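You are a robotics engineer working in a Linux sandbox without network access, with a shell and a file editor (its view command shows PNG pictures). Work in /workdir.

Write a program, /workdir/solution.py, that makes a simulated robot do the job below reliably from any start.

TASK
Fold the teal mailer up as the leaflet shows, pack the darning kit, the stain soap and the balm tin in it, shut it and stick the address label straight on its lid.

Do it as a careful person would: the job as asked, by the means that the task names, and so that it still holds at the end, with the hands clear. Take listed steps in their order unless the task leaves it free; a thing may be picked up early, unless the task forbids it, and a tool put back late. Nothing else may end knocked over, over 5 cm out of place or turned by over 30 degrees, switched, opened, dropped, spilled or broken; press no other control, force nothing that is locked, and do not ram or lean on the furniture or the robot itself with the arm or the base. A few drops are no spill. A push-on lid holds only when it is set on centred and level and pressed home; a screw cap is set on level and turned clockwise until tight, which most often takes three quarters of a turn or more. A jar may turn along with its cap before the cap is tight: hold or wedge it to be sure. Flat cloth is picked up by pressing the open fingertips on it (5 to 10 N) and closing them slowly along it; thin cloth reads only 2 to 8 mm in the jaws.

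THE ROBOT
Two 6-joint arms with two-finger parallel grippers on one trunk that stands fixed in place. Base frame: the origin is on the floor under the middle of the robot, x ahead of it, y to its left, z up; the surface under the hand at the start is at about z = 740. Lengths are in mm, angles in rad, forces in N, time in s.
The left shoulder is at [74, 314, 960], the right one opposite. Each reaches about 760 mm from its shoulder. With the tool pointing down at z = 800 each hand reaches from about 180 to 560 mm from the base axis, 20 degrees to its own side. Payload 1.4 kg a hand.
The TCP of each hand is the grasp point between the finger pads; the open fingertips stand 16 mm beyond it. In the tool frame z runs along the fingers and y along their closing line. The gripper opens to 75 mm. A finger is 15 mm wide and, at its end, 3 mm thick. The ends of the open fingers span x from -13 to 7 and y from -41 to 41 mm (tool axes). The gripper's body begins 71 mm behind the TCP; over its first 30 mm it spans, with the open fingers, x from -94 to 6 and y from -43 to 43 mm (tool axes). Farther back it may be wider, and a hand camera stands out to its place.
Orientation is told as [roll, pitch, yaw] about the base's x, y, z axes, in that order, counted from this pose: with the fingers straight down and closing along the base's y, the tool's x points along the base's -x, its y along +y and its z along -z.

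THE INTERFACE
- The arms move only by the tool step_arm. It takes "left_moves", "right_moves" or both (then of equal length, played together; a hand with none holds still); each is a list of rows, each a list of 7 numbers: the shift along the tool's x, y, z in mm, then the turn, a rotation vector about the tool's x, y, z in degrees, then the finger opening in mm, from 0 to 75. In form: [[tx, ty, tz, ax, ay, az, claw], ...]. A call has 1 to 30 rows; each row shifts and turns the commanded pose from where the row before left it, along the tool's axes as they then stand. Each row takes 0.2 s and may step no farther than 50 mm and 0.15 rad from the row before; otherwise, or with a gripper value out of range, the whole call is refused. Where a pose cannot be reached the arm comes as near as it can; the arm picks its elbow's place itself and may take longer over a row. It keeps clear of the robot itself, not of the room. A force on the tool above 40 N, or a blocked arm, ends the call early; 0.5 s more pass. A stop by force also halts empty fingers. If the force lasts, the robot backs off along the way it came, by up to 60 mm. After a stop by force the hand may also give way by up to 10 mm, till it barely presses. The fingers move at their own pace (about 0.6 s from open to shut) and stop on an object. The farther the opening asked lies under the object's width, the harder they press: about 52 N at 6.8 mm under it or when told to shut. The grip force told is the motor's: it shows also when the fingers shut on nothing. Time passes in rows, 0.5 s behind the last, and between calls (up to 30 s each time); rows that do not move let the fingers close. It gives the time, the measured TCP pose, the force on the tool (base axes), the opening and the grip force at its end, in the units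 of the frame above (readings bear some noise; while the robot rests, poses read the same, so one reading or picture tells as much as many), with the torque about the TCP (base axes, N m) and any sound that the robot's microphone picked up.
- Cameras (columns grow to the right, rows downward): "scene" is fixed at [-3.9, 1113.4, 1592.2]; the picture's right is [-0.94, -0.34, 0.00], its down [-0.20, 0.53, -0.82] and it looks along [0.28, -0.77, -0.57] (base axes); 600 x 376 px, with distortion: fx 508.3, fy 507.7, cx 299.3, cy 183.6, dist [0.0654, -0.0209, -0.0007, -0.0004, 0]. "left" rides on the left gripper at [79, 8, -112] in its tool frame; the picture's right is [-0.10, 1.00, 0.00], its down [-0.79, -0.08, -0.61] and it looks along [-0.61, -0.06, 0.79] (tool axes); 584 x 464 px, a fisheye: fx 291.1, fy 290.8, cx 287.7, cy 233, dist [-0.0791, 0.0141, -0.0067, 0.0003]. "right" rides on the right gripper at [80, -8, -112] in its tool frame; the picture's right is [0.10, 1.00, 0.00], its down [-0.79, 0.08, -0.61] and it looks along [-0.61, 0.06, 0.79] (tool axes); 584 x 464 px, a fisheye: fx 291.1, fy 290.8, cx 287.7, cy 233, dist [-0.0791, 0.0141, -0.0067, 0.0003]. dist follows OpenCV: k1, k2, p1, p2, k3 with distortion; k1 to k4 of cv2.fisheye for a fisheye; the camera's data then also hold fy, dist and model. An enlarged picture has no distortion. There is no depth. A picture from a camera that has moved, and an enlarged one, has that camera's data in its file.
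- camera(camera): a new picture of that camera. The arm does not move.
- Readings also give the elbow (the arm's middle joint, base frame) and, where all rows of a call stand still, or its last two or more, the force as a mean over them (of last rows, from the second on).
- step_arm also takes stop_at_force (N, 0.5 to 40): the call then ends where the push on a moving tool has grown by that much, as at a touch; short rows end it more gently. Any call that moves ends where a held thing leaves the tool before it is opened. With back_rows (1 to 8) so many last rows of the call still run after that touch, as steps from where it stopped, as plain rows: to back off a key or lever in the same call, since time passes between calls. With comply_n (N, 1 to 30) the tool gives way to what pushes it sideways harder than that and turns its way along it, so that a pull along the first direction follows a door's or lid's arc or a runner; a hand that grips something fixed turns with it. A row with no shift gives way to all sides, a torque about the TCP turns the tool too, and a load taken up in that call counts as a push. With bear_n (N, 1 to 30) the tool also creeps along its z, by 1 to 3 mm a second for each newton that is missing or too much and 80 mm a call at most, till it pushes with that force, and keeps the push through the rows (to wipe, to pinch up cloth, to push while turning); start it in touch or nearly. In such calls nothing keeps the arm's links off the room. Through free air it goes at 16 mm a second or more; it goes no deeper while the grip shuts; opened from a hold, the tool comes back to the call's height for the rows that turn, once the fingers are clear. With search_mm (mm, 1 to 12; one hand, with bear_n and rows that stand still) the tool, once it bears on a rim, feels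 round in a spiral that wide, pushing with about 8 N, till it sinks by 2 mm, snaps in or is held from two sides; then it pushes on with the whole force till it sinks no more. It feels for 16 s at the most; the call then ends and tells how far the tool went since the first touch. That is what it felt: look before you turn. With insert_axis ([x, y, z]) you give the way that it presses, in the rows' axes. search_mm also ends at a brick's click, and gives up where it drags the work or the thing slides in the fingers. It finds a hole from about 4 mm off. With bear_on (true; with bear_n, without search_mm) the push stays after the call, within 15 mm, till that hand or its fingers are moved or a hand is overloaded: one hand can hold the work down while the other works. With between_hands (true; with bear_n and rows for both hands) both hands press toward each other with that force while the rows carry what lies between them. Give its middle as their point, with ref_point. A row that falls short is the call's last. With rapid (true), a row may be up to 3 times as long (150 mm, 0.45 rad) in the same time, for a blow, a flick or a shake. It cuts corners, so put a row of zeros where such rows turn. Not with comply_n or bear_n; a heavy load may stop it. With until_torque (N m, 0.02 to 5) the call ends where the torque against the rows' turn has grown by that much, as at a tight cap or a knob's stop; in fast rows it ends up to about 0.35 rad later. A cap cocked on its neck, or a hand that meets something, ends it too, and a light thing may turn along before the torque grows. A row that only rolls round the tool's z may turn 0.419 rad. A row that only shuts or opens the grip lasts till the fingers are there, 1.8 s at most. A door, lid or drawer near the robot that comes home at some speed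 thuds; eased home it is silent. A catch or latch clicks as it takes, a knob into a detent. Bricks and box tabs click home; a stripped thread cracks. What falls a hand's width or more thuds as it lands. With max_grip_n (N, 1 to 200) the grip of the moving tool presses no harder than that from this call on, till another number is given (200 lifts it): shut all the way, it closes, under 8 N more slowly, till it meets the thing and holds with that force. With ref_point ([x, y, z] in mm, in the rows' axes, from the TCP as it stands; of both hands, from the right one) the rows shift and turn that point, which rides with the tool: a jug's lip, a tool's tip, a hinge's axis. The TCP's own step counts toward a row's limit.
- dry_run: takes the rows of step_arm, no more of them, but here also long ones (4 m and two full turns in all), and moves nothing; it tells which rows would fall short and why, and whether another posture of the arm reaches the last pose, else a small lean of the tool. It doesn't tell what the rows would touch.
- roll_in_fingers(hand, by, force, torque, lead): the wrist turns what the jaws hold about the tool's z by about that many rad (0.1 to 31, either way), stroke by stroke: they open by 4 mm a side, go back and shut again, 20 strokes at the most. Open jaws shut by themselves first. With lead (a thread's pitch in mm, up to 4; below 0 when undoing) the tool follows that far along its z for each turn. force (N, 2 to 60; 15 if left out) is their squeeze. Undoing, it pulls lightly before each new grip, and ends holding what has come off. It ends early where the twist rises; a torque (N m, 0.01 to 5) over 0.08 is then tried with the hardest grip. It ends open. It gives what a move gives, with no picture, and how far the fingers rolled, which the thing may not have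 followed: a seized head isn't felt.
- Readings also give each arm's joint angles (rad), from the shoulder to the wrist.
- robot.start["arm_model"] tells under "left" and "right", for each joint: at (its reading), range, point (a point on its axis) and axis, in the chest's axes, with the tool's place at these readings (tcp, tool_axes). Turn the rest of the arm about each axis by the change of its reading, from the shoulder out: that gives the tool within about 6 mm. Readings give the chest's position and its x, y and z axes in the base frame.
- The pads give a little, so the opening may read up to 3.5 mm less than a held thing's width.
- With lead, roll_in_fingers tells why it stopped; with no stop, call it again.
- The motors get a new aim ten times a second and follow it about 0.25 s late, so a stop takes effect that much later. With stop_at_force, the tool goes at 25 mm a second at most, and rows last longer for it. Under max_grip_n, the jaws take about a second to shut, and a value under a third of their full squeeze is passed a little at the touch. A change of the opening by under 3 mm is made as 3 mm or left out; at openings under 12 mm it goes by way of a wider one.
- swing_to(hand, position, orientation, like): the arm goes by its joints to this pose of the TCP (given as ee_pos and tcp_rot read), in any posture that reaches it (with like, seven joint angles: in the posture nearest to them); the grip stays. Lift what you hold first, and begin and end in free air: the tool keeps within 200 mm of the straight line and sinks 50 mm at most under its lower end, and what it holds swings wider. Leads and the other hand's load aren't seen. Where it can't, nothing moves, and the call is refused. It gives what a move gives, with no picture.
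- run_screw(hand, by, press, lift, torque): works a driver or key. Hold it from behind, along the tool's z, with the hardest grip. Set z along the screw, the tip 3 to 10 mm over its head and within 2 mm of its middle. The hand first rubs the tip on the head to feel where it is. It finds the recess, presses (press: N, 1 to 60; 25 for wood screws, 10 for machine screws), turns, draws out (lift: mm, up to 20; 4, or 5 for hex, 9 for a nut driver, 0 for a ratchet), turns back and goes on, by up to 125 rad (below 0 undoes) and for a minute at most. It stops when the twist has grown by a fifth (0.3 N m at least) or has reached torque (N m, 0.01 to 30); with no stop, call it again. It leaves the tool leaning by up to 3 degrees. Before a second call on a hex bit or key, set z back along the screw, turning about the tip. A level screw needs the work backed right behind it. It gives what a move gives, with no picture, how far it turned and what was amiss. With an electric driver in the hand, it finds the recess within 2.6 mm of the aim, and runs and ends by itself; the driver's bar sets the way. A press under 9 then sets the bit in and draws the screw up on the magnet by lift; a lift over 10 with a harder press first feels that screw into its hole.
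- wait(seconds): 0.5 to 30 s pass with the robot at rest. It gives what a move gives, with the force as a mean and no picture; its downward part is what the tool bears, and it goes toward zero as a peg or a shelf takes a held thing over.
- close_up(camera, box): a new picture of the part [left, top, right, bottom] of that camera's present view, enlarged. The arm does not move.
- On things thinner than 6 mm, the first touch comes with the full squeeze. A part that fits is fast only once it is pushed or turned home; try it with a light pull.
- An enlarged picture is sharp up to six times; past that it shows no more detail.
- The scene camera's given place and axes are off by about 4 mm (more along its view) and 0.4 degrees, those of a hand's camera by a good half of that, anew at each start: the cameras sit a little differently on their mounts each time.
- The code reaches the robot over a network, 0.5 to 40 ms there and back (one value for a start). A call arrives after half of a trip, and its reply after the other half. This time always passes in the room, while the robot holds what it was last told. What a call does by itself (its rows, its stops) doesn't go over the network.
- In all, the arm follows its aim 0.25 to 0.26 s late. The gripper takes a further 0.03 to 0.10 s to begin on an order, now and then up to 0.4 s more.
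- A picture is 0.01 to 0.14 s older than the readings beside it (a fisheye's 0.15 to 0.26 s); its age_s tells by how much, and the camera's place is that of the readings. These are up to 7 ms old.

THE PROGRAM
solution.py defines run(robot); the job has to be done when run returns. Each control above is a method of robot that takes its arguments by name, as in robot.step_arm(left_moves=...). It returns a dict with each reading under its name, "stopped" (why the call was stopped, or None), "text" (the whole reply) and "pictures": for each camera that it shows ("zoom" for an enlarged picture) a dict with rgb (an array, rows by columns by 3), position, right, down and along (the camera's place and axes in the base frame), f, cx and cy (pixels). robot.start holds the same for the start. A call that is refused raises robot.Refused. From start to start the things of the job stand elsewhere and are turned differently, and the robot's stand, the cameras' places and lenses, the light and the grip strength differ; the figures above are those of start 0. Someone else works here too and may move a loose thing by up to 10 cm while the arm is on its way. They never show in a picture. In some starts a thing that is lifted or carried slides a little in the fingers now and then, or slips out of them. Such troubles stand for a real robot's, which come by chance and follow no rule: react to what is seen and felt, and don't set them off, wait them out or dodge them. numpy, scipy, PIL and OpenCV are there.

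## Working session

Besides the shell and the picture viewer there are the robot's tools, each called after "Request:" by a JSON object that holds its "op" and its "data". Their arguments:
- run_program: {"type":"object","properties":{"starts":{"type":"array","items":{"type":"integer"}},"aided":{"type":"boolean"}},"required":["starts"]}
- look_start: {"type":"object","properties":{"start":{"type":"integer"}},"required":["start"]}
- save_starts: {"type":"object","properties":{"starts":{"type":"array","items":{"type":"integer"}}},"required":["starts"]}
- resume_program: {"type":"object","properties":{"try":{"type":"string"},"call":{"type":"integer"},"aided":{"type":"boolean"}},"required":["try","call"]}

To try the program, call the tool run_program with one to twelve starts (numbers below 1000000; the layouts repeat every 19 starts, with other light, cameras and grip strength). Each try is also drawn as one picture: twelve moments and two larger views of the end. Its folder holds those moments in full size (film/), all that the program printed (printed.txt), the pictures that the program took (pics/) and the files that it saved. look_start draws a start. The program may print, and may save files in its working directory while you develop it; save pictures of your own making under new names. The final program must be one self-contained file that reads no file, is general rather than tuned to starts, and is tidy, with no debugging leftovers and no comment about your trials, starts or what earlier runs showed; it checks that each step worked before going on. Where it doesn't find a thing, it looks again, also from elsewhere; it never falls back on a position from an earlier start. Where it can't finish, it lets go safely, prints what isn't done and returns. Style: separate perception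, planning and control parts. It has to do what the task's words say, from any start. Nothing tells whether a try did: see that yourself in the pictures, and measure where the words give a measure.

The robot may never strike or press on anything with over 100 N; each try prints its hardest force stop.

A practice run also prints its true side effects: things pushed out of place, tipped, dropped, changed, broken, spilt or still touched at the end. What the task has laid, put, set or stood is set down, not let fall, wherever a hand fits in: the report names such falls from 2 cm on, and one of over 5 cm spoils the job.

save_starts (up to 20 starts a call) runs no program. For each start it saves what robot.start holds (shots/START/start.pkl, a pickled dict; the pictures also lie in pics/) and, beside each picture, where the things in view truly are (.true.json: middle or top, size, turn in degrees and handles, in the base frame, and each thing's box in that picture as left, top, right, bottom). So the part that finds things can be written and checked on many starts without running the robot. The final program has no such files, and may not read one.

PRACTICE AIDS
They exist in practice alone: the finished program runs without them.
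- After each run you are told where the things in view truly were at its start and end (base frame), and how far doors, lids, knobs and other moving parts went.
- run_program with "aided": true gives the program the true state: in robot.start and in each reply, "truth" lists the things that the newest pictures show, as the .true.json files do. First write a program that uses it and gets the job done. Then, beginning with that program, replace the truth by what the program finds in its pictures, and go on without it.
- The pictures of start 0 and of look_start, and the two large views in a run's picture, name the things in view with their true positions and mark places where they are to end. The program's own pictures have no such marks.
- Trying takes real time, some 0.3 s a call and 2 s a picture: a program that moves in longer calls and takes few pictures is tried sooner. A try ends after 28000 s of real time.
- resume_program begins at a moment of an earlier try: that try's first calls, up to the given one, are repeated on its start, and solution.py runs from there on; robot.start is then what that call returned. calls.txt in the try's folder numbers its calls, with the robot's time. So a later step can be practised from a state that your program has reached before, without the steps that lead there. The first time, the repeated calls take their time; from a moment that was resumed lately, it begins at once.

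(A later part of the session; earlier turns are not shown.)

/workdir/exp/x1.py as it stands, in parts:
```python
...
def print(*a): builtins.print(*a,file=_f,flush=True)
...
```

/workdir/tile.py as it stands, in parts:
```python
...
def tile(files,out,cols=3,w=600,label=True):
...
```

Request:
{"op": "run_program", "data": {"starts": [100,101,102,103,104,105]}}

```text
start 100: the program ran to its end; ended at 953 s after 443 calls; force stops 0; side effects: none; picture: runs/130_start100/film.png
truly, at the start (base frame, mm): teal mailer middle [240.0, -27.0, 741.0], turned -94.0 degrees; darning kit middle [262.0, 427.0, 748.0], turned 163.0 degrees; teal mailer inside top [244.0, -27.0, 743.0], turned -94.0 degrees; stain soap middle [458.0, 244.0, 748.0], turned 19.0 degrees; balm tin middle [577.0, 145.0, 748.0], turned -99.0 degrees; address label middle [425.0, -346.0, 815.0], turned -104.0 degrees; teal mailer back wall middle [338.0, -34.0, 741.0], turned to -0.0 degrees (shut 90.0, open 0.0); teal mailer right back ear middle [326.0, -162.0, 741.0], turned to 0.0 degrees (shut 90.0, open 0.0); teal mailer left inner wall middle [256.0, 184.0, 741.0], turned to 0.0 degrees (shut 90.0, open 0.0); teal mailer right outer wall middle [229.0, -164.0, 741.0], turned to 0.0 degrees (shut 90.0, open 0.0); teal mailer lid middle [434.0, -42.0, 741.0], turned to -0.0 degrees (shut 90.0, open 0.0); teal mailer left back ear middle [346.0, 94.0, 741.0], turned to 0.0 degrees (shut 90.0, open 0.0); teal mailer right lid wing middle [426.0, -159.0, 741.0], turned to 0.0 degrees (shut 90.0, open 0.0); teal mailer left wall top middle [253.0, 148.0, 741.0], turned to 0.0 degrees (shut 90.0, open 0.0); teal mailer right wall top middle [226.0, -201.0, 741.0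], turned to 0.0 degrees (shut 90.0, open 0.0); teal mailer left outer wall middle [250.0, 110.0, 741.0], turned to 0.0 degrees (shut 90.0, open 0.0)
truly, at the end (base frame, mm): teal mailer middle [404.0, 32.0, 741.0], turned -91.0 degrees; teal mailer inside top [408.0, 32.0, 743.0], turned -91.0 degrees; stain soap middle [402.0, -15.0, 751.0], turned 2.0 degrees; balm tin middle [411.0, 31.0, 751.0], turned -171.0 degrees; address label middle [404.0, 31.0, 809.0], turned -91.0 degrees; label feeder middle [461.0, -356.0, 777.0], turned -105.0 degrees; teal mailer left wall top middle [407.0, 132.0, 809.0], turned to 90.6 degrees (shut 90.0, open 0.0); teal mailer left front ear middle [371.0, 133.0, 775.0], turned to 89.6 degrees (shut 90.0, open 0.0); teal mailer left outer wall middle [407.0, 135.0, 776.0], turned to 89.6 degrees (shut 90.0, open 0.0); teal mailer left inner wall middle [407.0, 128.0, 776.0], turned to 88.8 degrees (shut 90.0, open 0.0); teal mailer left lid wing middle [407.0, 118.0, 782.0], turned to 102.4 degrees (shut 90.0, open 0.0); teal mailer left back ear middle [441.0, 131.0, 774.0], turned to 89.6 degrees (shut 90.0, open 0.0); teal mailer right wall top middle [402.0, -69.0, 809.0], turned to 90.9 degrees (shut 90.0, open 0.0); teal mailer right front ear middle [366.0, -68.0, 775.0], turned to 89.6 degrees (shut 90.0, open 0.0); teal mailer right outer wall middle [402.0, -72.0, 776.0], turned to 89.6 degrees (shut 90.0, open 0.0); teal mailer right inner wall middle [402.0, -65.0, 776.0], turned to 88.5 degrees (shut 90.0, open 0.0)
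truly, parts that move: teal mailer back wall turns from 90 (shut) to 0 (open) degrees: -0 at the start, -0 to 161.8 on the way, 91.1 at the end; teal mailer right back ear turns from 90 (shut) to 0 (open) degrees: 0 at the start, -77 to 169 on the way, 89.6 at the end; teal mailer left inner wall turns from 90 (shut) to 0 (open) degrees: 0 at the start, 0 to 111.6 on the way, 88.8 at the end; teal mailer right outer wall turns from 90 (shut) to 0 (open) degrees: 0 at the start, -1.7 to 90.4 on the way, 89.6 at the end; teal mailer lid turns from 90 (shut) to 0 (open) degrees: -0 at the start, -9.9 to 91.2 on the way, 91 at the end; teal mailer left back ear turns from 90 (shut) to 0 (open) degrees: 0 at the start, -77 to 156.7 on the way, 89.6 at the end; teal mailer right lid wing turns from 90 (shut) to 0 (open) degrees: 0 at the start, 0 to 172 on the way, 103.2 at the end; teal mailer left wall top turns from 90 (shut) to 0 (open) degrees: 0 at the start, 0 to 97.7 on the way, 90.6 at the end
The mailer is folded, packed, shut and labelled.

start 101: the program ran to its end; ended at 954 s after 438 calls; force stops 0; side effects: none; picture: runs/130_start101/film.png
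truly, at the start (base frame, mm): teal mailer middle [407.0, 39.0, 741.0], turned -109.0 degrees; darning kit middle [587.0, 355.0, 748.0], turned -155.0 degrees; teal mailer inside top [411.0, 38.0, 743.0], turned -109.0 degrees; stain soap middle [350.0, 295.0, 748.0], turned 171.0 degrees; balm tin middle [472.0, 412.0, 748.0], turned 39.0 degrees; address label middle [462.0, -426.0, 815.0], turned -117.0 degrees; label feeder middle [496.0, -443.0, 777.0], turned -117.0 degrees; teal mailer right inner wall middle [337.0, -161.0, 741.0], turned to 0.0 degrees (shut 90.0, open 0.0); teal mailer right wall top middle [350.0, -126.0, 741.0], turned to 0.0 degrees (shut 90.0, open 0.0); teal mailer right outer wall middle [362.0, -91.0, 741.0], turned to 0.0 degrees (shut 90.0, open 0.0); teal mailer right back ear middle [456.0, -115.0, 741.0], turned to 0.0 degrees (shut 90.0, open 0.0); teal mailer right front ear middle [274.0, -51.0, 741.0], turned to -0.0 degrees (shut 90.0, open 0.0); teal mailer left front ear middle [359.0, 192.0, 741.0], turned to -0.0 degrees (shut 90.0, open 0.0); teal mailer right lid wing middle [553.0, -137.0, 741.0], turned to 0.0 degrees (shut 90.0, open 0.0); teal mailer left inner wall middle [478.0, 239.0, 741.0], turned to 0.0 degrees (shut 90.0, open 0.0)
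truly, at the end (base frame, mm): teal mailer middle [396.0, 21.0, 741.0], turned -92.0 degrees; darning kit middle [398.0, 73.0, 751.0], turned 176.0 degrees; teal mailer inside top [400.0, 21.0, 743.0], turned -92.0 degrees; stain soap middle [393.0, -21.0, 751.0], turned 179.0 degrees; balm tin middle [405.0, 23.0, 751.0], turned -42.0 degrees; address label middle [398.0, 18.0, 809.0], turned -92.0 degrees; label feeder middle [496.0, -443.0, 777.0], turned -117.0 degrees; teal mailer left wall top middle [401.0, 121.0, 810.0], turned to 86.3 degrees (shut 90.0, open 0.0); teal mailer left front ear middle [365.0, 123.0, 775.0], turned to 89.6 degrees (shut 90.0, open 0.0); teal mailer left outer wall middle [401.0, 125.0, 776.0], turned to 89.6 degrees (shut 90.0, open 0.0); teal mailer left inner wall middle [400.0, 118.0, 776.0], turned to 93.1 degrees (shut 90.0, open 0.0); teal mailer left lid wing middle [401.0, 108.0, 782.0], turned to 102.5 degrees (shut 90.0, open 0.0); teal mailer right wall top middle [392.0, -79.0, 809.0], turned to 92.0 degrees (shut 90.0, open 0.0); teal mailer left back ear middle [435.0, 120.0, 774.0], turned to 89.6 degrees (shut 90.0, open 0.0); teal mailer right front ear middle [357.0, -77.0, 775.0], turned to 89.6 degrees (shut 90.0, open 0.0); teal mailer right outer wall middle [392.0, -82.0, 776.0], turned to 89.6 degrees (shut 90.0, open 0.0)
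truly, parts that move: teal mailer right inner wall turns from 90 (shut) to 0 (open) degrees: 0 at the start, 0 to 109.9 on the way, 87.4 at the end; teal mailer right wall top turns from 90 (shut) to 0 (open) degrees: 0 at the start, 0 to 97.8 on the way, 92 at the end; teal mailer right outer wall turns from 90 (shut) to 0 (open) degrees: 0 at the start, -1.2 to 90.3 on the way, 89.6 at the end; teal mailer right back ear turns from 90 (shut) to 0 (open) degrees: 0 at the start, -77.1 to 164 on the way, 89.6 at the end; teal mailer right front ear turns from 90 (shut) to 0 (open) degrees: -0 at the start, -0 to 151.4 on the way, 89.6 at the end; teal mailer left front ear turns from 90 (shut) to 0 (open) degrees: -0 at the start, -0 to 153.3 on the way, 89.6 at the end; teal mailer right lid wing turns from 90 (shut) to 0 (open) degrees: 0 at the start, 0 to 172 on the way, 103.2 at the end; teal mailer left inner wall turns from 90 (shut) to 0 (open) degrees: 0 at the start, 0 to 112.9 on the way, 93.1 at the end
The mailer is folded, packed, shut and labelled.

start 102: the program ran to its end; ended at 912 s after 423 calls; force stops 0; side effects: none; picture: runs/130_start102/film.png
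truly, at the start (base frame, mm): teal mailer middle [406.0, 30.0, 741.0], turned -70.0 degrees; darning kit middle [538.0, 412.0, 748.0], turned -142.0 degrees; teal mailer inside top [409.0, 32.0, 743.0], turned -70.0 degrees; stain soap middle [440.0, 423.0, 748.0], turned -103.0 degrees; balm tin middle [676.0, 329.0, 748.0], turned 122.0 degrees; address label middle [544.0, -217.0, 815.0], turned -110.0 degrees; teal mailer right front ear middle [357.0, -123.0, 741.0], turned to -0.0 degrees (shut 90.0, open 0.0); teal mailer right inner wall middle [476.0, -169.0, 741.0], turned to 0.0 degrees (shut 90.0, open 0.0); label feeder middle [579.0, -230.0, 777.0], turned -110.0 degrees; teal mailer right wall top middle [464.0, -134.0, 741.0], turned to 0.0 degrees (shut 90.0, open 0.0); teal mailer right outer wall middle [451.0, -99.0, 741.0], turned to 0.0 degrees (shut 90.0, open 0.0); teal mailer left inner wall middle [335.0, 230.0, 741.0], turned to 0.0 degrees (shut 90.0, open 0.0)
truly, at the end (base frame, mm): teal mailer middle [387.0, 19.0, 741.0], turned -93.0 degrees; balm tin middle [384.0, 20.0, 751.0], turned 52.0 degrees; address label middle [389.0, 17.0, 809.0], turned -92.0 degrees; teal mailer left wall top middle [391.0, 119.0, 810.0], turned to 89.8 degrees (shut 90.0, open 0.0); teal mailer left outer wall middle [392.0, 122.0, 776.0], turned to 89.6 degrees (shut 90.0, open 0.0); teal mailer left inner wall middle [391.0, 115.0, 776.0], turned to 89.6 degrees (shut 90.0, open 0.0); teal mailer left lid wing middle [391.0, 105.0, 782.0], turned to 102.5 degrees (shut 90.0, open 0.0); teal mailer left back ear middle [426.0, 117.0, 774.0], turned to 89.6 degrees (shut 90.0, open 0.0); teal mailer right wall top middle [382.0, -81.0, 809.0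], turned to 92.5 degrees (shut 90.0, open 0.0); teal mailer right front ear middle [347.0, -80.0, 775.0], turned to 89.6 degrees (shut 90.0, open 0.0); teal mailer right outer wall middle [382.0, -85.0, 776.0], turned to 89.6 degrees (shut 90.0, open 0.0); teal mailer right inner wall middle [383.0, -78.0, 776.0], turned to 86.9 degrees (shut 90.0, open 0.0); teal mailer right lid wing middle [383.0, -67.0, 782.0], turned to 103.2 degrees (shut 90.0, open 0.0); teal mailer right back ear middle [417.0, -83.0, 774.0], turned to 89.6 degrees (shut 90.0, open 0.0); label feeder middle [579.0, -230.0, 777.0], turned -110.0 degrees; teal mailer front wall middle [323.0, 22.0, 775.0], turned to 89.3 degrees (shut 90.0, open 0.0)
truly, parts that move: teal mailer right front ear turns from 90 (shut) to 0 (open) degrees: -0 at the start, -0 to 152.1 on the way, 89.6 at the end; teal mailer right inner wall turns from 90 (shut) to 0 (open) degrees: 0 at the start, 0 to 109.8 on the way, 86.9 at the end; teal mailer right wall top turns from 90 (shut) to 0 (open) degrees: 0 at the start, 0 to 98.1 on the way, 92.5 at the end; teal mailer right outer wall turns from 90 (shut) to 0 (open) degrees: 0 at the start, 0 to 90.4 on the way, 89.6 at the end; teal mailer left inner wall turns from 90 (shut) to 0 (open) degrees: 0 at the start, 0 to 109.5 on the way, 89.6 at the end; teal mailer back wall turns from 90 (shut) to 0 (open) degrees: -0 at the start, -0 to 161.6 on the way, 91 at the end; teal mailer front wall turns from 90 (shut) to 0 (open) degrees: 0 at the start, 0 to 89.6 on the way, 89.3 at the end; teal mailer left outer wall turns from 90 (shut) to 0 (open) degrees: 0 at the start, -0.1 to 90.4 on the way, 89.6 at the end
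The mailer is folded, packed, shut and labelled.

start 103: the program ran to its end; ended at 943 s after 431 calls; force stops 0; side effects: none; picture: runs/130_start103/film.png
truly, at the start (base frame, mm): teal mailer middle [375.0, 11.0, 741.0], turned -107.0 degrees; darning kit middle [364.0, 318.0, 748.0], turned -55.0 degrees; teal mailer inside top [379.0, 10.0, 743.0], turned -107.0 degrees; stain soap middle [547.0, 312.0, 748.0], turned -142.0 degrees; balm tin middle [652.0, 316.0, 748.0], turned 17.0 degrees; address label middle [439.0, -367.0, 815.0], turned -68.0 degrees; teal mailer right outer wall middle [334.0, -121.0, 741.0], turned to 0.0 degrees (shut 90.0, open 0.0); teal mailer left front ear middle [320.0, 162.0, 741.0], turned to -0.0 degrees (shut 90.0, open 0.0); teal mailer right wall top middle [324.0, -157.0, 741.0], turned to 0.0 degrees (shut 90.0, open 0.0); teal mailer right front ear middle [245.0, -84.0, 741.0], turned to -0.0 degrees (shut 90.0, open 0.0); teal mailer right inner wall middle [313.0, -192.0, 741.0], turned to 0.0 degrees (shut 90.0, open 0.0); teal mailer left wall top middle [426.0, 178.0, 741.0], turned to 0.0 degrees (shut 90.0, open 0.0); teal mailer right back ear middle [429.0, -141.0, 741.0], turned to 0.0 degrees (shut 90.0, open 0.0); teal mailer left inner wall middle [437.0, 213.0, 741.0], turned to 0.0 degrees (shut 90.0, open 0.0); teal mailer left outer wall middle [415.0, 142.0, 741.0], turned to 0.0 degrees (shut 90.0, open 0.0); teal mailer front wall middle [281.0, 39.0, 741.0], turned to 0.0 degrees (shut 90.0, open 0.0)
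truly, at the end (base frame, mm): teal mailer middle [395.0, 30.0, 741.0], turned -94.0 degrees; darning kit middle [398.0, 82.0, 751.0], turned -7.0 degrees; teal mailer inside top [399.0, 30.0, 743.0], turned -94.0 degrees; stain soap middle [386.0, -17.0, 751.0], turned 177.0 degrees; address label middle [392.0, 30.0, 809.0], turned -93.0 degrees; label feeder middle [474.0, -353.0, 777.0], turned -68.0 degrees; teal mailer left wall top middle [402.0, 130.0, 809.0], turned to 92.1 degrees (shut 90.0, open 0.0); teal mailer left outer wall middle [402.0, 133.0, 776.0], turned to 89.6 degrees (shut 90.0, open 0.0); teal mailer left inner wall middle [402.0, 126.0, 776.0], turned to 87.3 degrees (shut 90.0, open 0.0); teal mailer left lid wing middle [402.0, 116.0, 782.0], turned to 102.5 degrees (shut 90.0, open 0.0); teal mailer left back ear middle [437.0, 128.0, 774.0], turned to 89.6 degrees (shut 90.0, open 0.0); teal mailer right wall top middle [388.0, -70.0, 810.0], turned to 89.9 degrees (shut 90.0, open 0.0); teal mailer right front ear middle [352.0, -67.0, 775.0], turned to 89.6 degrees (shut 90.0, open 0.0); teal mailer right outer wall middle [388.0, -73.0, 776.0], turned to 89.6 degrees (shut 90.0, open 0.0); teal mailer right inner wall middle [388.0, -66.0, 776.0], turned to 89.5 degrees (shut 90.0, open 0.0); teal mailer right lid wing middle [389.0, -56.0, 782.0], turned to 103.2 degrees (shut 90.0, open 0.0)
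truly, parts that move: teal mailer right outer wall turns from 90 (shut) to 0 (open) degrees: 0 at the start, -2.7 to 90.3 on the way, 89.6 at the end; teal mailer left front ear turns from 90 (shut) to 0 (open) degrees: -0 at the start, -0 to 153.5 on the way, 89.6 at the end; teal mailer right wall top turns from 90 (shut) to 0 (open) degrees: 0 at the start, 0 to 97.8 on the way, 89.9 at the end; teal mailer right front ear turns from 90 (shut) to 0 (open) degrees: -0 at the start, -0 to 151.8 on the way, 89.6 at the end; teal mailer right inner wall turns from 90 (shut) to 0 (open) degrees: 0 at the start, 0 to 111.4 on the way, 89.5 at the end; teal mailer left wall top turns from 90 (shut) to 0 (open) degrees: 0 at the start, 0 to 97.7 on the way, 92.1 at the end; teal mailer right back ear turns from 90 (shut) to 0 (open) degrees: 0 at the start, -76.8 to 168.6 on the way, 89.6 at the end; teal mailer left inner wall turns from 90 (shut) to 0 (open) degrees: 0 at the start, 0 to 111.4 on the way, 87.3 at the end
The mailer is folded, packed, shut and labelled.

start 104: the program ran to its end; ended at 891 s after 411 calls; force stops 0; side effects: none; picture: runs/130_start104/film.png
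truly, at the start (base frame, mm): teal mailer middle [436.0, 37.0, 741.0], turned -104.0 degrees; darning kit middle [434.0, 381.0, 748.0], turned -53.0 degrees; teal mailer inside top [440.0, 36.0, 743.0], turned -104.0 degrees; stain soap middle [655.0, 276.0, 748.0], turned -172.0 degrees; balm tin middle [629.0, 367.0, 748.0], turned 85.0 degrees; address label middle [432.0, -355.0, 815.0], turned -90.0 degrees; teal mailer right front ear middle [311.0, -65.0, 741.0], turned to -0.0 degrees (shut 90.0, open 0.0); teal mailer right outer wall middle [403.0, -96.0, 741.0], turned to 0.0 degrees (shut 90.0, open 0.0); teal mailer right wall top middle [394.0, -133.0, 741.0], turned to 0.0 degrees (shut 90.0, open 0.0); teal mailer front wall middle [341.0, 60.0, 741.0], turned to 0.0 degrees (shut 90.0, open 0.0); teal mailer right inner wall middle [385.0, -168.0, 741.0], turned to 0.0 degrees (shut 90.0, open 0.0); teal mailer right back ear middle [499.0, -111.0, 741.0], turned to 0.0 degrees (shut 90.0, open 0.0); teal mailer left front ear middle [373.0, 185.0, 741.0], turned to -0.0 degrees (shut 90.0, open 0.0); teal mailer back wall middle [531.0, 14.0, 741.0], turned to -0.0 degrees (shut 90.0, open 0.0); teal mailer left outer wall middle [469.0, 171.0, 741.0], turned to 0.0 degrees (shut 90.0, open 0.0); label feeder middle [470.0, -354.0, 777.0], turned -90.0 degrees
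truly, at the end (base frame, mm): teal mailer middle [390.0, 25.0, 741.0], turned -94.0 degrees; teal mailer inside top [394.0, 24.0, 743.0], turned -94.0 degrees; stain soap middle [380.0, -22.0, 751.0], turned 175.0 degrees; address label middle [391.0, 24.0, 809.0], turned -94.0 degrees; label feeder middle [470.0, -355.0, 777.0], turned -90.0 degrees; teal mailer left wall top middle [397.0, 125.0, 809.0], turned to 91.9 degrees (shut 90.0, open 0.0); teal mailer left front ear middle [361.0, 127.0, 775.0], turned to 89.6 degrees (shut 90.0, open 0.0); teal mailer left outer wall middle [397.0, 128.0, 776.0], turned to 89.6 degrees (shut 90.0, open 0.0); teal mailer left inner wall middle [397.0, 121.0, 776.0], turned to 87.5 degrees (shut 90.0, open 0.0); teal mailer left lid wing middle [397.0, 111.0, 782.0], turned to 102.5 degrees (shut 90.0, open 0.0); teal mailer left back ear middle [431.0, 122.0, 774.0], turned to 89.6 degrees (shut 90.0, open 0.0); teal mailer right wall top middle [383.0, -75.0, 809.0], turned to 92.2 degrees (shut 90.0, open 0.0); teal mailer right front ear middle [348.0, -73.0, 775.0], turned to 89.6 degrees (shut 90.0, open 0.0); teal mailer right outer wall middle [383.0, -79.0, 776.0], turned to 89.6 degrees (shut 90.0, open 0.0); teal mailer right inner wall middle [384.0, -72.0, 776.0], turned to 87.2 degrees (shut 90.0, open 0.0); teal mailer right lid wing middle [385.0, -61.0, 782.0], turned to 103.2 degrees (shut 90.0, open 0.0)
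truly, parts that move: teal mailer right front ear turns from 90 (shut) to 0 (open) degrees: -0 at the start, -0 to 151.3 on the way, 89.6 at the end; teal mailer right outer wall turns from 90 (shut) to 0 (open) degrees: 0 at the start, -1.2 to 90.4 on the way, 89.6 at the end; teal mailer right wall top turns from 90 (shut) to 0 (open) degrees: 0 at the start, 0 to 98 on the way, 92.2 at the end; teal mailer front wall turns from 90 (shut) to 0 (open) degrees: 0 at the start, 0 to 89.9 on the way, 89.4 at the end; teal mailer right inner wall turns from 90 (shut) to 0 (open) degrees: 0 at the start, 0 to 110.2 on the way, 87.2 at the end; teal mailer right back ear turns from 90 (shut) to 0 (open) degrees: 0 at the start, -76.8 to 159.4 on the way, 89.6 at the end; teal mailer left front ear turns from 90 (shut) to 0 (open) degrees: -0 at the start, -0 to 153.2 on the way, 89.6 at the end; teal mailer back wall turns from 90 (shut) to 0 (open) degrees: -0 at the start, -0 to 161.8 on the way, 90.9 at the end
The mailer is folded, packed, shut and labelled.

start 105: the program ran to its end; ended at 922 s after 436 calls; force stops 0; side effects: none; picture: runs/130_start105/film.png
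truly, at the start (base frame, mm): teal mailer middle [355.0, -101.0, 741.0], turned -77.0 degrees; darning kit middle [457.0, 308.0, 748.0], turned -3.0 degrees; teal mailer inside top [359.0, -100.0, 743.0], turned -77.0 degrees; stain soap middle [355.0, 352.0, 748.0], turned -60.0 degrees; balm tin middle [520.0, 210.0, 748.0], turned 162.0 degrees; address label middle [422.0, -401.0, 815.0], turned -100.0 degrees; teal mailer left inner wall middle [307.0, 105.0, 741.0], turned to 0.0 degrees (shut 90.0, open 0.0); teal mailer left wall top middle [315.0, 69.0, 741.0], turned to 0.0 degrees (shut 90.0, open 0.0); teal mailer left outer wall middle [324.0, 33.0, 741.0], turned to 0.0 degrees (shut 90.0, open 0.0); teal mailer left back ear middle [420.0, 47.0, 741.0], turned to 0.0 degrees (shut 90.0, open 0.0); teal mailer left front ear middle [232.0, 2.0, 741.0], turned to -0.0 degrees (shut 90.0, open 0.0); teal mailer front wall middle [260.0, -123.0, 741.0], turned to 0.0 degrees (shut 90.0, open 0.0); teal mailer left lid wing middle [518.0, 58.0, 741.0], turned to 0.0 degrees (shut 90.0, open 0.0); teal mailer back wall middle [451.0, -78.0, 741.0], turned to -0.0 degrees (shut 90.0, open 0.0); teal mailer right front ear middle [291.0, -248.0, 741.0], turned to -0.0 degrees (shut 90.0, open 0.0); teal mailer right outer wall middle [387.0, -235.0, 741.0], turned to 0.0 degrees (shut 90.0, open 0.0)
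truly, at the end (base frame, mm): teal mailer middle [399.0, 29.0, 741.0], turned -93.0 degrees; darning kit middle [399.0, 77.0, 751.0], turned -4.0 degrees; stain soap middle [395.0, -22.0, 751.0], turned -1.0 degrees; balm tin middle [400.0, 24.0, 751.0], turned 88.0 degrees; address label middle [401.0, 29.0, 809.0], turned -92.0 degrees; label feeder middle [459.0, -408.0, 777.0], turned -100.0 degrees; teal mailer left wall top middle [404.0, 129.0, 809.0], turned to 92.1 degrees (shut 90.0, open 0.0); teal mailer left outer wall middle [404.0, 133.0, 776.0], turned to 89.6 degrees (shut 90.0, open 0.0); teal mailer left inner wall middle [404.0, 125.0, 776.0], turned to 87.3 degrees (shut 90.0, open 0.0); teal mailer left lid wing middle [404.0, 116.0, 782.0], turned to 102.4 degrees (shut 90.0, open 0.0); teal mailer left back ear middle [439.0, 127.0, 774.0], turned to 89.6 degrees (shut 90.0, open 0.0); teal mailer right wall top middle [394.0, -71.0, 809.0], turned to 92.3 degrees (shut 90.0, open 0.0); teal mailer right front ear middle [359.0, -69.0, 775.0], turned to 89.6 degrees (shut 90.0, open 0.0); teal mailer right outer wall middle [394.0, -74.0, 776.0], turned to 89.6 degrees (shut 90.0, open 0.0); teal mailer right inner wall middle [394.0, -67.0, 776.0], turned to 87.1 degrees (shut 90.0, open 0.0); teal mailer right lid wing middle [396.0, -57.0, 782.0], turned to 103.2 degrees (shut 90.0, open 0.0)
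truly, parts that move: teal mailer left inner wall turns from 90 (shut) to 0 (open) degrees: 0 at the start, 0 to 111.4 on the way, 87.3 at the end; teal mailer left wall top turns from 90 (shut) to 0 (open) degrees: 0 at the start, 0 to 97.8 on the way, 92.1 at the end; teal mailer left outer wall turns from 90 (shut) to 0 (open) degrees: 0 at the start, -4 to 90.4 on the way, 89.6 at the end; teal mailer left back ear turns from 90 (shut) to 0 (open) degrees: 0 at the start, -77.5 to 152.3 on the way, 89.6 at the end; teal mailer left front ear turns from 90 (shut) to 0 (open) degrees: -0 at the start, -0 to 154.8 on the way, 89.6 at the end; teal mailer front wall turns from 90 (shut) to 0 (open) degrees: 0 at the start, 0 to 90.6 on the way, 89.4 at the end; teal mailer left lid wing turns from 90 (shut) to 0 (open) degrees: 0 at the start, -22.9 to 172 on the way, 102.4 at the end; teal mailer back wall turns from 90 (shut) to 0 (open) degrees: -0 at the start, -0 to 162 on the way, 90.9 at the end
The mailer is folded, packed, shut and labelled.
```

View /workdir/runs/130_start102/film.png

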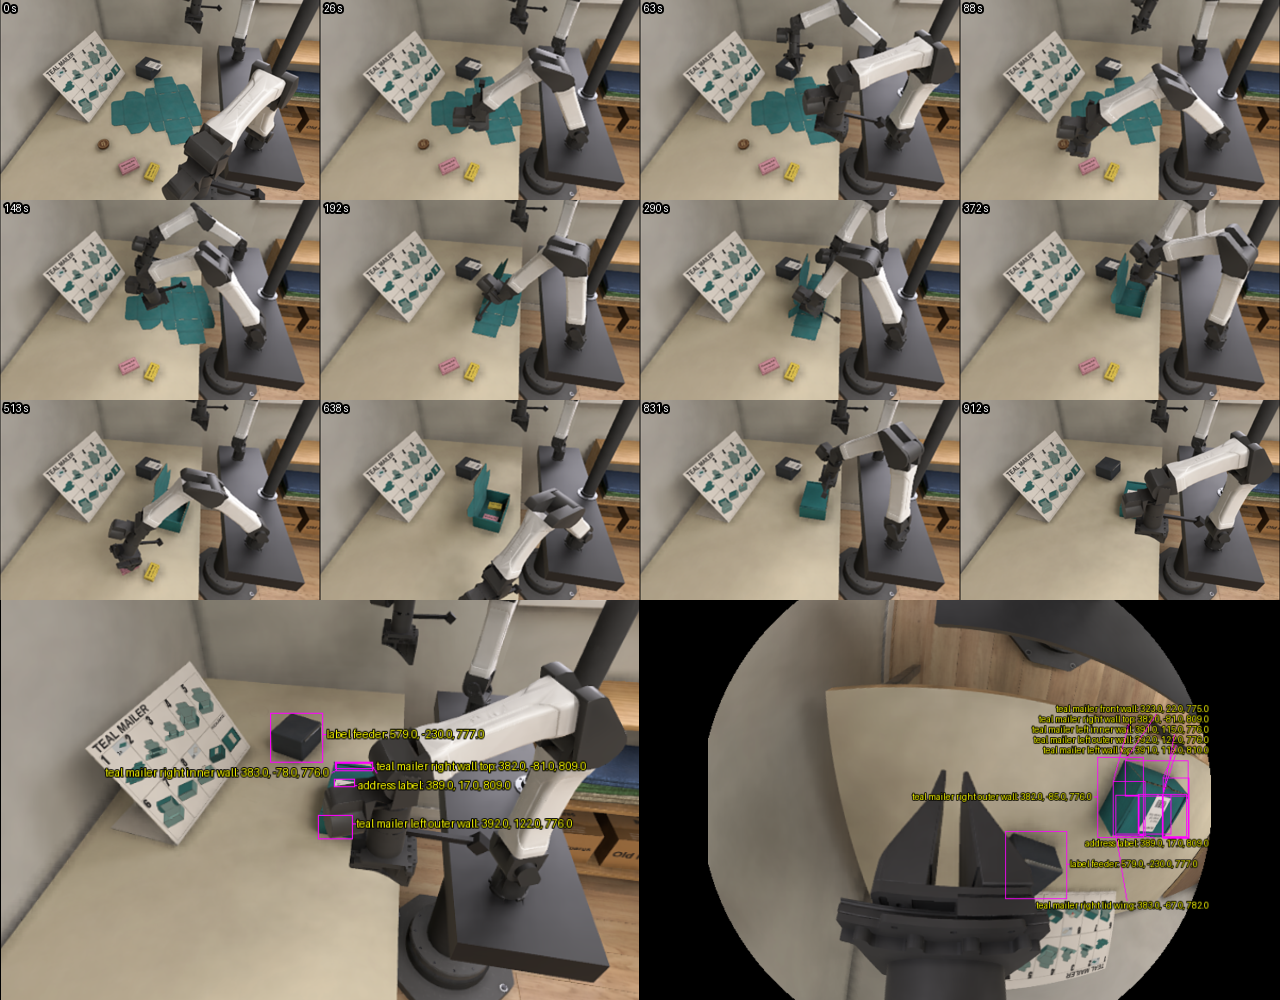

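```bash
cd /workdir && cp solution.py /tmp/final_v1.py && ls runs/130_start102 runs/130_start102/film | head -40; ls runs/130_start102/pics | wc -l; ls runs/130_start102/pics | tail -50 | tr '\n' ' '; cat tile.py; head -5 runs/130_start102/calls.txt
```

```text
runs/130_start102:
calls.txt
film
film.png
pics
printed.txt
solution.py

runs/130_start102/film:
00_0s.png
01_26s.png
02_63s.png
03_88s.png
04_148s.png
05_192s.png
06_290s.png
07_372s.png
08_513s.png
09_638s.png
10_831s.png
11_912s.png
162
303_left.json 303_left.png 308_left.json 308_left.png 314_left.json 314_left.png 321_left.json 321_left.png 327_left.json 327_left.png 330_left.json 330_left.png 337_left.json 337_left.png 343_left.json 343_left.png 346_left.json 346_left.png 348_left.json 348_left.png 355_right.json 355_right.png 363_right.json 363_right.png 365_right.json 365_right.png 370_right.json 370_right.png 378_right.json 378_right.png 385_left.json 385_left.png 393_left.json 393_left.png 402_left.json 402_left.png 411_right.json 411_right.png 414_right.json 414_right.png 419_left.json 419_left.png 428_right.json 428_right.png 430_right.json 430_right.png 436_left.json 436_left.png 472_left.json 472_left.png import sys,cv2,numpy as np,os
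def tile(files,out,cols=3,w=600,label=True):
    ims=[]
    for f in files:
        im=cv2.imread(f) if isinstance(f,str) else f
        if im is None: continue
        s=w/im.shape[1]; im=cv2.resize(im,None,fx=s,fy=s,interpolation=cv2.INTER_AREA if s<1 else cv2.INTER_CUBIC)
        if label and isinstance(f,str): cv2.putText(im,os.path.basename(f)[:-4],(4,16),0,0.55,(0,0,255),2)
        ims.append(im)
    rows=[]
    for j in range(0,len(ims),cols):
        sub=ims[j:j+cols]; h=max(i.shape[0] for i in sub)
        row=np.zeros((h,w*cols,3),np.uint8)
        for k,i in enumerate(sub): row[:i.shape[0],k*w:k*w+min(w,i.shape[1])]=i[:,:w]
        rows.append(row)
    cv2.imwrite(out,np.vstack(rows))
if __name__=='__main__':
    tile(sys.argv[4:],sys.argv[1],int(sys.argv[2]),int(sys.argv[3]))
1 1.1 s step_arm
2 3.1 s step_arm
3 8.0 s step_arm
4 8.0 s camera
5 10.4 s step_arm
```

```bash
cd /workdir && cat > check.py <<'EOF'
import sys,glob,cv2,numpy as np,os
from tile import tile
def teal(im):
    h=cv2.cvtColor(im,cv2.COLOR_BGR2HSV); return (h[...,0]>75)&(h[...,0]<105)&(h[...,1]>110)
def yellow(im):
    h=cv2.cvtColor(im,cv2.COLOR_BGR2HSV); return (h[...,0]>18)&(h[...,0]<36)&(h[...,1]>150)&(h[...,2]>70)
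def crop(im,text):
    m=cv2.morphologyEx(teal(im).astype(np.uint8),cv2.MORPH_CLOSE,np.ones((15,15)))
    n,l,st,c=cv2.connectedComponentsWithStats(m); k=1+np.argmax(st[1:,4]); x,y,w,h=st[k,:4]; s=int(max(w,h)*0.58)
    big=cv2.copyMakeBorder(im,s,s,s,s,cv2.BORDER_CONSTANT); cx,cy=x+w//2+s,y+h//2+s
    out=cv2.resize(big[cy-s:cy+s,cx-s:cx+s],(240,240),interpolation=cv2.INTER_AREA); cv2.putText(out,text,(3,14),0,0.5,(0,0,255),2); return out
A,B=[],[]
for d in sum((sorted(glob.glob(f'/workdir/runs/{r}_*')) for r in sys.argv[1:]),[]):
    fs=sorted(glob.glob(d+'/pics/*_left.png')); name=d.split('start')[-1]
    best=None
    for f in fs[len(fs)//2:]:
        im=cv2.imread(f); t=cv2.morphologyEx(teal(im).astype(np.uint8),cv2.MORPH_CLOSE,np.ones((61,61)))
        if (yellow(im)&(t>0)).sum()>500: 
            best=f
            nxt=[g for g in sorted(glob.glob(d+'/pics/*.png')) if g>f][:3]
            if any('right' in g for g in nxt): break
    A.append(crop(cv2.imread(best or fs[-1]),name+' '+os.path.basename(best or 'none')[:3])); B.append(crop(cv2.imread(fs[-1]),name))
ims=[]
for i in range(0,len(A),6):
    pad=[np.zeros((240,240,3),np.uint8)]*(6-len(A[i:i+6])); ims+=A[i:i+6]+pad+B[i:i+6]+pad
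tile(ims,'/tmp/check.png',6,240)
EOF
python3 check.py 130
```

```text
(no output)
```

View /tmp/check.png

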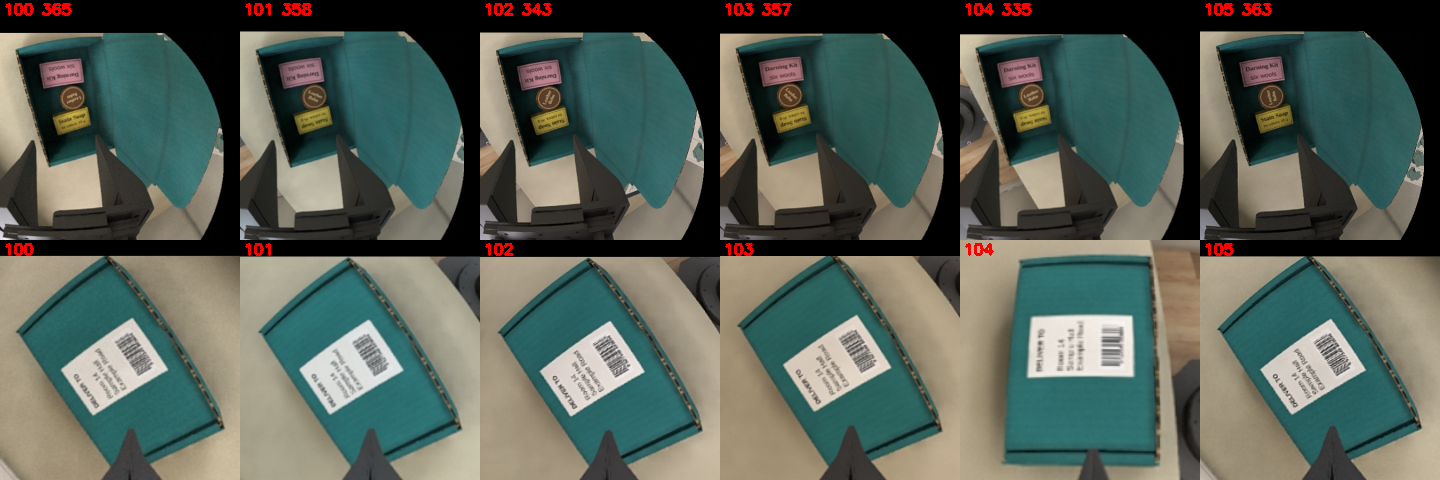

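```bash
cd /workdir && cat build.py; python3 -m pyflakes solution.py 2>&1 | head; python3 - <<'EOF'
import ast,re,collections
src=open('/workdir/solution.py').read(); t=ast.parse(src)
words=collections.Counter(re.findall(r'[A-Za-z_]\w*',src))
names=[]
for n in ast.walk(t):
    if isinstance(n,(ast.FunctionDef,ast.ClassDef)): names.append(n.name)
    if isinstance(n,(ast.Import,ast.ImportFrom)): names+= [a.asname or a.name for a in n.names]
for n in t.body:
    if isinstance(n,ast.Assign):
        for x in ast.walk(n.targets[0]):
            if isinstance(x,ast.Name): names.append(x.id)
print('unused',[n for n in names if words[n]<2])
top=[n.name for n in t.body if isinstance(n,(ast.FunctionDef,ast.ClassDef))]
print('dups',[k for k,v in collections.Counter(top).items() if v>1])
for f in ast.walk(t):
    if isinstance(f,ast.FunctionDef):
        st={x.id for x in ast.walk(f) if isinstance(x,ast.Name) and isinstance(x.ctx,ast.Store)}|{a.arg for a in f.args.args}
        ld={x.id for x in ast.walk(f) if isinstance(x,ast.Name) and isinstance(x.ctx,ast.Load)}
        u=st-ld-{'_','self','attempt','stroke'}
        if u: print('unused local',f.name,u)
L=src.split('\n'); print(len(L),'long>120',sum(len(l)>120 for l in L),'>130',sum(len(l)>130 for l in L),max(map(len,L)))
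print([ (i,l) for i,l in enumerate(L) if '#' in l][:30])
EOF
sed -n 1,40p solution.py
```

```text
"""build.py [dev]: joins src/ into solution.py"""
import re,sys,os
PARTS=[('GEOMETRY AND MODELS',['geom','mailer']),('PERCEPTION',['camera','outline','things','eyes']),('PLANNING',['body','room','plans','stages']),('CONTROL',['arms','worker','survey','folding','packing','closing','labelling','job'])]
head=open('src/head.txt').read() if os.path.exists('src/head.txt') else ''
imports=set(); out=[]
for title,mods in PARTS:
    out.append('# '+'-'*118+'\n# '+title+'\n# '+'-'*118+'\n')
    for m in mods:
        if not os.path.exists(f'src/{m}.py'): continue
        body=[]
        for l in open(f'src/{m}.py'):
            if re.match(r'from \w+ import \*',l): continue
            if re.match(r'(import|from) ',l): imports.add(l.strip()); continue
            body.append(l)
        out.append(''.join(body).strip('\n')+'\n\n')
std=sorted(i for i in imports if i.split()[1] in('re','functools','itertools','contextlib')); rest=sorted(imports-set(std),key=lambda i:(i.startswith('from'),i))
text=head+'\n'.join(sorted(std,key=lambda i:(i.startswith('from'),i)))+'\n\n'+'\n'.join(rest)+'\n\n'+'\n'.join(out).rstrip('\n')+'\n'
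if 'dev' in sys.argv: text+=open('dev.py').read()
open('solution.py','w').write(text); compile(text,'solution.py','exec'); print(text.count('\n'),'lines')
python3.13: No module named pyflakes
unused ['on_plane', '__getitem__']
dups []
2771 long>120 42 >130 4 132
[(16, '# ----------------------------------------------------------------------------------------------------------------------'), (17, '# GEOMETRY AND MODELS'), (18, '# ----------------------------------------------------------------------------------------------------------------------'), (294, '# ----------------------------------------------------------------------------------------------------------------------'), (295, '# PERCEPTION'), (296, '# ----------------------------------------------------------------------------------------------------------------------'), (857, '# ----------------------------------------------------------------------------------------------------------------------'), (858, '# PLANNING'), (859, '# ----------------------------------------------------------------------------------------------------------------------'), (1070, "# Ways are laid out in the mailer's frame for a hand that works on its left side; placed() mirrors them for the right."), (1343, "# In the order of packing: where the item is set down in the box, and the hand's leans that fit in there."), (1663, '# ----------------------------------------------------------------------------------------------------------------------'), (1664, '# CONTROL'), (1665, '# ----------------------------------------------------------------------------------------------------------------------')]
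"""Folds the teal mailer up, packs the three items in it, shuts it and sticks the address label on its lid.

Perception fits models of the mailer, the items and the label to their outlines in the pictures; views of the flat
blank also tell how the arms and cameras truly stand. Planning lays out the hands' ways in the mailer's own frame and
picks, for each stage, a place for the mailer that leaves both arms room. Control plays those ways, checks each step by
picture, grip or sound, and repeats it where it has not worked. Lengths are in mm and angles, but for joints, in degrees.
"""
import re
from contextlib import suppress
from functools import partial

import cv2
import numpy as np
from scipy.optimize import least_squares
from scipy.spatial.transform import Rotation

# ----------------------------------------------------------------------------------------------------------------------
# GEOMETRY AND MODELS
# ----------------------------------------------------------------------------------------------------------------------

TABLE = 740.0
TIP = 16.0
SIDE = {'left': 1, 'right': -1}
OTHER = {'left': 'right', 'right': 'left'}
DOWN = np.diag([-1.0, 1.0, -1.0])
EX, EY, EZ = np.eye(3)


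class Trouble(Exception):
    """A step did not work out."""


def vec(*a):
    return np.array(a, float)


def unit(v):
    return np.asarray(v, float) / (np.linalg.norm(v, axis=-1, keepdims=True) + 1e-12)
```

```bash
cd /workdir && cat src/arms.py
```

```text
import re
import numpy as np
from geom import *
from plans import *

SHORTFALL = re.compile(r'(left|right) hand out of reach.*?row (\d+).*?short by ([\d.]+) mm and ([\d.]+) rad')


class Stopped(Trouble):
    """The robot has ended a move early."""


class Arm:
    """One arm: its readings, its commanded pose, and the calibration between read and true poses.

    The calibration holds six joint offsets (degrees), the shift and turn of the arm's foot and
    the shift and turn of the camera on its mount (mm, degrees).
    """
    SAG = np.radians([0, 0.08, 0.12, 0.3, 0, 0])
    STIFFNESS = vec(80, 80, 80, 10, 10, 10)
    STRETCHED = 0.45

    def __init__(self, name, start):
        self.name = name
        self.chain = Chain(start['arm_model'][name], np.array(start['chest position']))
        self.limits = self.chain.range + (0.04, -0.04)
        self.limits[2, 0] = self.STRETCHED
        self.calibration = np.zeros(18)
        self.update(start)
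        self.set_command(self.read)
        self.opening, self.in_doubt = self.width, False

    def update(self, reply):
        n = self.name
        self.read = pose(reply[n + '_ee_pos'], from_rpy(reply[n + '_tcp_rot']))
        self.q = self.chain.ik(self.read, np.array(reply[n + '_joint angles'])[Chain.USED], 4)[0]
        self.joints, self.width = reply[n + '_joint angles'], reply[n + '_gripper_width']
        self.grip = reply[n + '_grasp_force']

    def sag(self, q):
        """How far the joints give beyond their readings under the arm's own weight."""
        T, P, A = self.chain.frames(q)
        weights = [(12, (P[1] + P[2]) / 2), (10, (P[2] + P[3]) / 2), (4.5, (P[3] + P[4]) / 2),
                   (4, P[5]), (7, apply(T, (-40, 0, -100)))]
        torque = np.zeros(6)
        for j in (1, 2, 3):
            for w, c in weights[j - 1:]:
                torque[j] += w * (A[j][1] * (c - P[j])[0] - A[j][0] * (c - P[j])[1]) / 1000
        return self.SAG * torque

    def foot(self, c):
        p = self.chain.point[0]
        R = exp_rot(np.radians(c[9:12]))
        return pose(p - R @ p + c[6:9], R)

    def true_at(self, q, calibration=None, sag=None):
        c = self.calibration if calibration is None else calibration
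        return self.foot(c) @ self.chain.fk(q + np.radians(c[:6]) + (self.sag(q) if sag is None else sag))

    def joints_for(self, T, seed):
        """Motor angles near the seed that put the tool truly at T, or as near as the limits allow, and the error."""
        c = self.calibration
        offset, T = np.radians(c[:6]), inv(self.foot(c)) @ T
        limits = self.limits + offset[:, None]
        q, error = self.chain.ik(T, seed + offset)
        if error > 1 or (q < limits[:, 0]).any() or (q > limits[:, 1]).any():
            q, error = self.chain.ik(T, seed + offset, limits=limits)
        return q - offset - self.sag(q), error

    def posture(self, T):
        """Motor angles for T, without the sag or the limits; None where it is too far."""
        q = self.chain.solve(inv(self.foot(self.calibration)) @ T)
        return None if q is None else q - np.radians(self.calibration[:6])

    @property
    def pose(self):
        return self.true_at(self.q)

    def lead(self, q, push):
        """How far the motors' aim has to lead for the fingertips to exert a force."""
        T, J = self.chain.jacobian(q)
        return J.T @ np.r_[push, np.cross(TIP * T[:3, 2], push)] / 1000 / self.STIFFNESS

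    def set_command(self, T):
        self.command, self.command_q = T, self.chain.ik(T, self.q)[0]
        self.push, self.aim = np.zeros(3), self.true_at(self.command_q)

    def settle(self, command, q, way):
        self.command, self.command_q = command, q
        self.aim, self.opening, self.push = way.T, way.opening, way.push

    def calibrate(self, calibration):
        self.calibration = calibration
        self.set_command(self.command)


def nearest_on_path(poses, T):
    between = [blend(A, B, s) for A, B in zip(poses, poses[1:]) for s in np.linspace(0, 1, 9)]
    return min(between, key=lambda P: np.hypot(*gap(P, T)))


class Mover:
    """Moves the hands along true poses in the base frame."""

    def __init__(self, robot):
        self.robot = robot
        self.arms = {h: Arm(h, robot.start) for h in SIDE}
        self.time = robot.start['time_s']
        self.clicks = 0

    def __getitem__(self, hand):
        return self.arms[hand]

    def take(self, reply):
        self.time = reply['time_s']
        self.clicks += sum(line.count('click') for line in reply['text'].split('\n') if line.startswith('heard'))
        for arm in self.arms.values():
            arm.update(reply)
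        return reply

    def wait(self, seconds):
        self.take(self.robot.wait(seconds=float(np.clip(seconds, 0.5, 30))))

    def state(self, hand):
        arm = self[hand]
        return Way(arm.aim, arm.opening, arm.push)

    def rows_through(self, paths, speed, turn):
        """Rows of (motor angles, waypoint) through the waypoints, of which each hand has equally many."""
        rows = {h: [] for h in paths}
        at = {h: self.state(h) for h in paths}
        q = {h: self[h].command_q for h in paths}
        for ways in zip(*paths.values()):
            to = {h: (way if isinstance(way, Way) else Way(way)).after(at[h]) for h, way in zip(paths, ways)}
            seconds = max(max(*(gap(at[h].T, to[h].T) / vec(speed, turn)), abs(to[h].opening - at[h].opening) / 70,
                              np.linalg.norm(to[h].push - at[h].push) / 20) for h in paths)
            n = max(1, int(np.ceil(seconds * 5 - 0.01)))
            for h in paths:
                a, b, arm = at[h], to[h], self[h]
                for s in np.arange(1, n + 1) / n:
                    way = a.toward(b, s)
                    q[h], error = arm.joints_for(way.T, q[h])
                    if error > 16:
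                        raise Trouble(f'the {h} hand cannot reach {np.round(way.T[:3, 3])}')
                    led = q[h] + arm.lead(q[h], way.push)
                    rows[h].append((np.clip(led, *(arm.chain.range + (0.03, -0.03)).T), way))
            at = to
        return rows

    def refined(self, rows):
        """The rows, with those split that step farther than the robot allows."""
        out = {h: [] for h in rows}
        last = {h: self[h].command_q for h in rows}
        for row in zip(*rows.values()):
            row = dict(zip(rows, row))
            n = 1 + int(max(max(gap(self[h].chain.fk(last[h]), self[h].chain.fk(q)) / vec(46, 8.2))
                            for h, (q, _) in row.items()))
            for h, (q, way) in row.items():
                out[h] += [(last[h] + (q - last[h]) * (i + 1) / n, way) for i in range(n)]
                last[h] = q
        return out

    def send(self, rows, options):
        """One call of up to 30 rows; gives the reply and the poses that were asked for."""
        poses = {h: [self[h].command] + [self[h].chain.fk(q) for q, _ in r] for h, r in rows.items()}
        moves = {}
        for h, P in poses.items():
            steps = [inv(A) @ B for A, B in zip(P, P[1:])]
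            moves[h + '_moves'] = [[*np.round(D[:3, 3], 4).tolist(), *np.round(np.degrees(rotvec(D[:3, :3])), 4).tolist(),
                                    round(float(np.clip(way.opening, 0, 75)), 1)] for D, (_, way) in zip(steps, rows[h])]
        return self.take(self.robot.step_arm(**moves, **options)), poses

    def fall_short(self, rows, poses, shortfalls):
        """Notes where the robot has left the aims, when it has cut a row short and dropped the rest; gives that row."""
        row = min(int(row) for _, row, _, _ in shortfalls)
        missing = {hand: vec(float(mm), np.degrees(float(rad))) for hand, _, mm, rad in shortfalls}
        for h, P in poses.items():
            arm, step = self[h], np.array(gap(P[row - 1], P[row]))
            share = 1 - np.clip(missing.get(h, np.zeros(2)) @ step / (step @ step + 1e-9), 0, 1)
            (q, before), (_, after) = ([(arm.command_q, self.state(h))] + rows[h])[row - 1:row + 1]
            command = blend(P[row - 1], P[row], share)
            arm.settle(command, arm.chain.ik(command, q)[0], before.toward(after, share))
            arm.in_doubt |= h in missing
        return row

    def play(self, rows, rest=0, slack=6.0, **options):
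        """Sends the rows; tells whether all of them ran. It goes on where a held thing has left or a row fell short by slack."""
        rows = {h: r + r[-1:] * rest for h, r in rows.items()}
        resumed = 0
        while len(next(iter(rows.values()))):
            rows = self.refined(rows)
            reply, poses = self.send({h: r[:30] for h, r in rows.items()}, options)
            stopped, shortfalls = reply['stopped'] or '', SHORTFALL.findall(reply['text'])
            idle = {h: (self[h].command_q, self.state(h)) for h in SIDE if h not in rows}
            if 'now the measured' in stopped:
                for arm in self.arms.values():
                    arm.set_command(arm.read)
                if 'left the tool' not in stopped or resumed > 3:
                    if idle:
                        self.play({h: [row] for h, row in idle.items()})
                    return False
                done = int(re.search(r'row (\d+)', stopped).group(1))
                rows.update({h: [row] * len(next(iter(rows.values()))) for h, row in idle.items()})
            elif shortfalls:
                done = self.fall_short(rows, poses, shortfalls)
                if resumed > 15 or any(max(float(mm), 90 * float(rad)) > slack for _, _, mm, rad in shortfalls):
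                    return False
                if done >= len(next(iter(rows.values()))) - rest:
                    rows = {h: [(self[h].command_q, r[-1][1])] * max(rest, 1) for h, r in rows.items()}
                    done = 0
            elif stopped or 'out of reach' in reply['text']:
                for h, P in poses.items():
                    self[h].set_command(nearest_on_path(P, self[h].read))
                    self[h].in_doubt = True
                return False
            else:
                for h, r in rows.items():
                    self[h].settle(poses[h][-1], *r[:30][-1])
                rows = {h: r[30:] for h, r in rows.items()}
                continue
            resumed += 1
            rows = {h: r[min(done, len(r) - 1):] for h, r in rows.items()}
        return True

    def move(self, paths, speed=150, turn=36, rest=0, **options):
        """Straight lines through each hand's waypoints, at speed (mm/s) and turn (degrees/s) at the most."""
        paths = {h: p if isinstance(p, list) else [p] for h, p in paths.items()}
        if not self.play(self.rows_through(paths, speed, turn), rest, 35, **options):
            raise Stopped(f'the {" and ".join(paths)} hand was stopped on its way')

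    def go(self, hand, path, **options):
        self.move({hand: path}, **options)

    def press(self, hand, force, rest=2):
        """Bears down with that force, or with as much of it as the robot allows."""
        self.play(self.rows_through({hand: [Way(push=(0, 0, -force))]}, 60, 20), rest)

    def swing(self, hand, postures, opening=None, rest=0):
        """Goes by the joints through the postures."""
        arm, rows = self[hand], []
        opening = arm.opening if opening is None else opening
        for a, b in zip([arm.command_q] + postures, postures):
            P = arm.chain.fk(np.linspace(a, b, 11))
            n = 1 + int((np.array([gap(A, B) for A, B in zip(P, P[1:])]) * 10 / (40, 7.8)).max())
            rows += [(q, Way(arm.true_at(q), opening, np.zeros(3))) for q in np.linspace(a, b, n + 1)[1:]]
        if not self.play({hand: rows}, rest):
            raise Stopped(f'the {hand} arm was stopped on its way')
        if arm.in_doubt:
            self.confirm_aim(arm)

    def confirm_aim(self, arm):
        """Tells the robot an arm's aim outright, since rows only add to an aim that it may have changed."""
        try:
            self.take(self.robot.swing_to(hand=arm.name, position=arm.command[:3, 3].tolist(), like=list(arm.joints),
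                                          orientation=[float(a) for a in to_rpy(arm.command[:3, :3])]))
            arm.in_doubt = False
        except self.robot.Refused:
            pass
```

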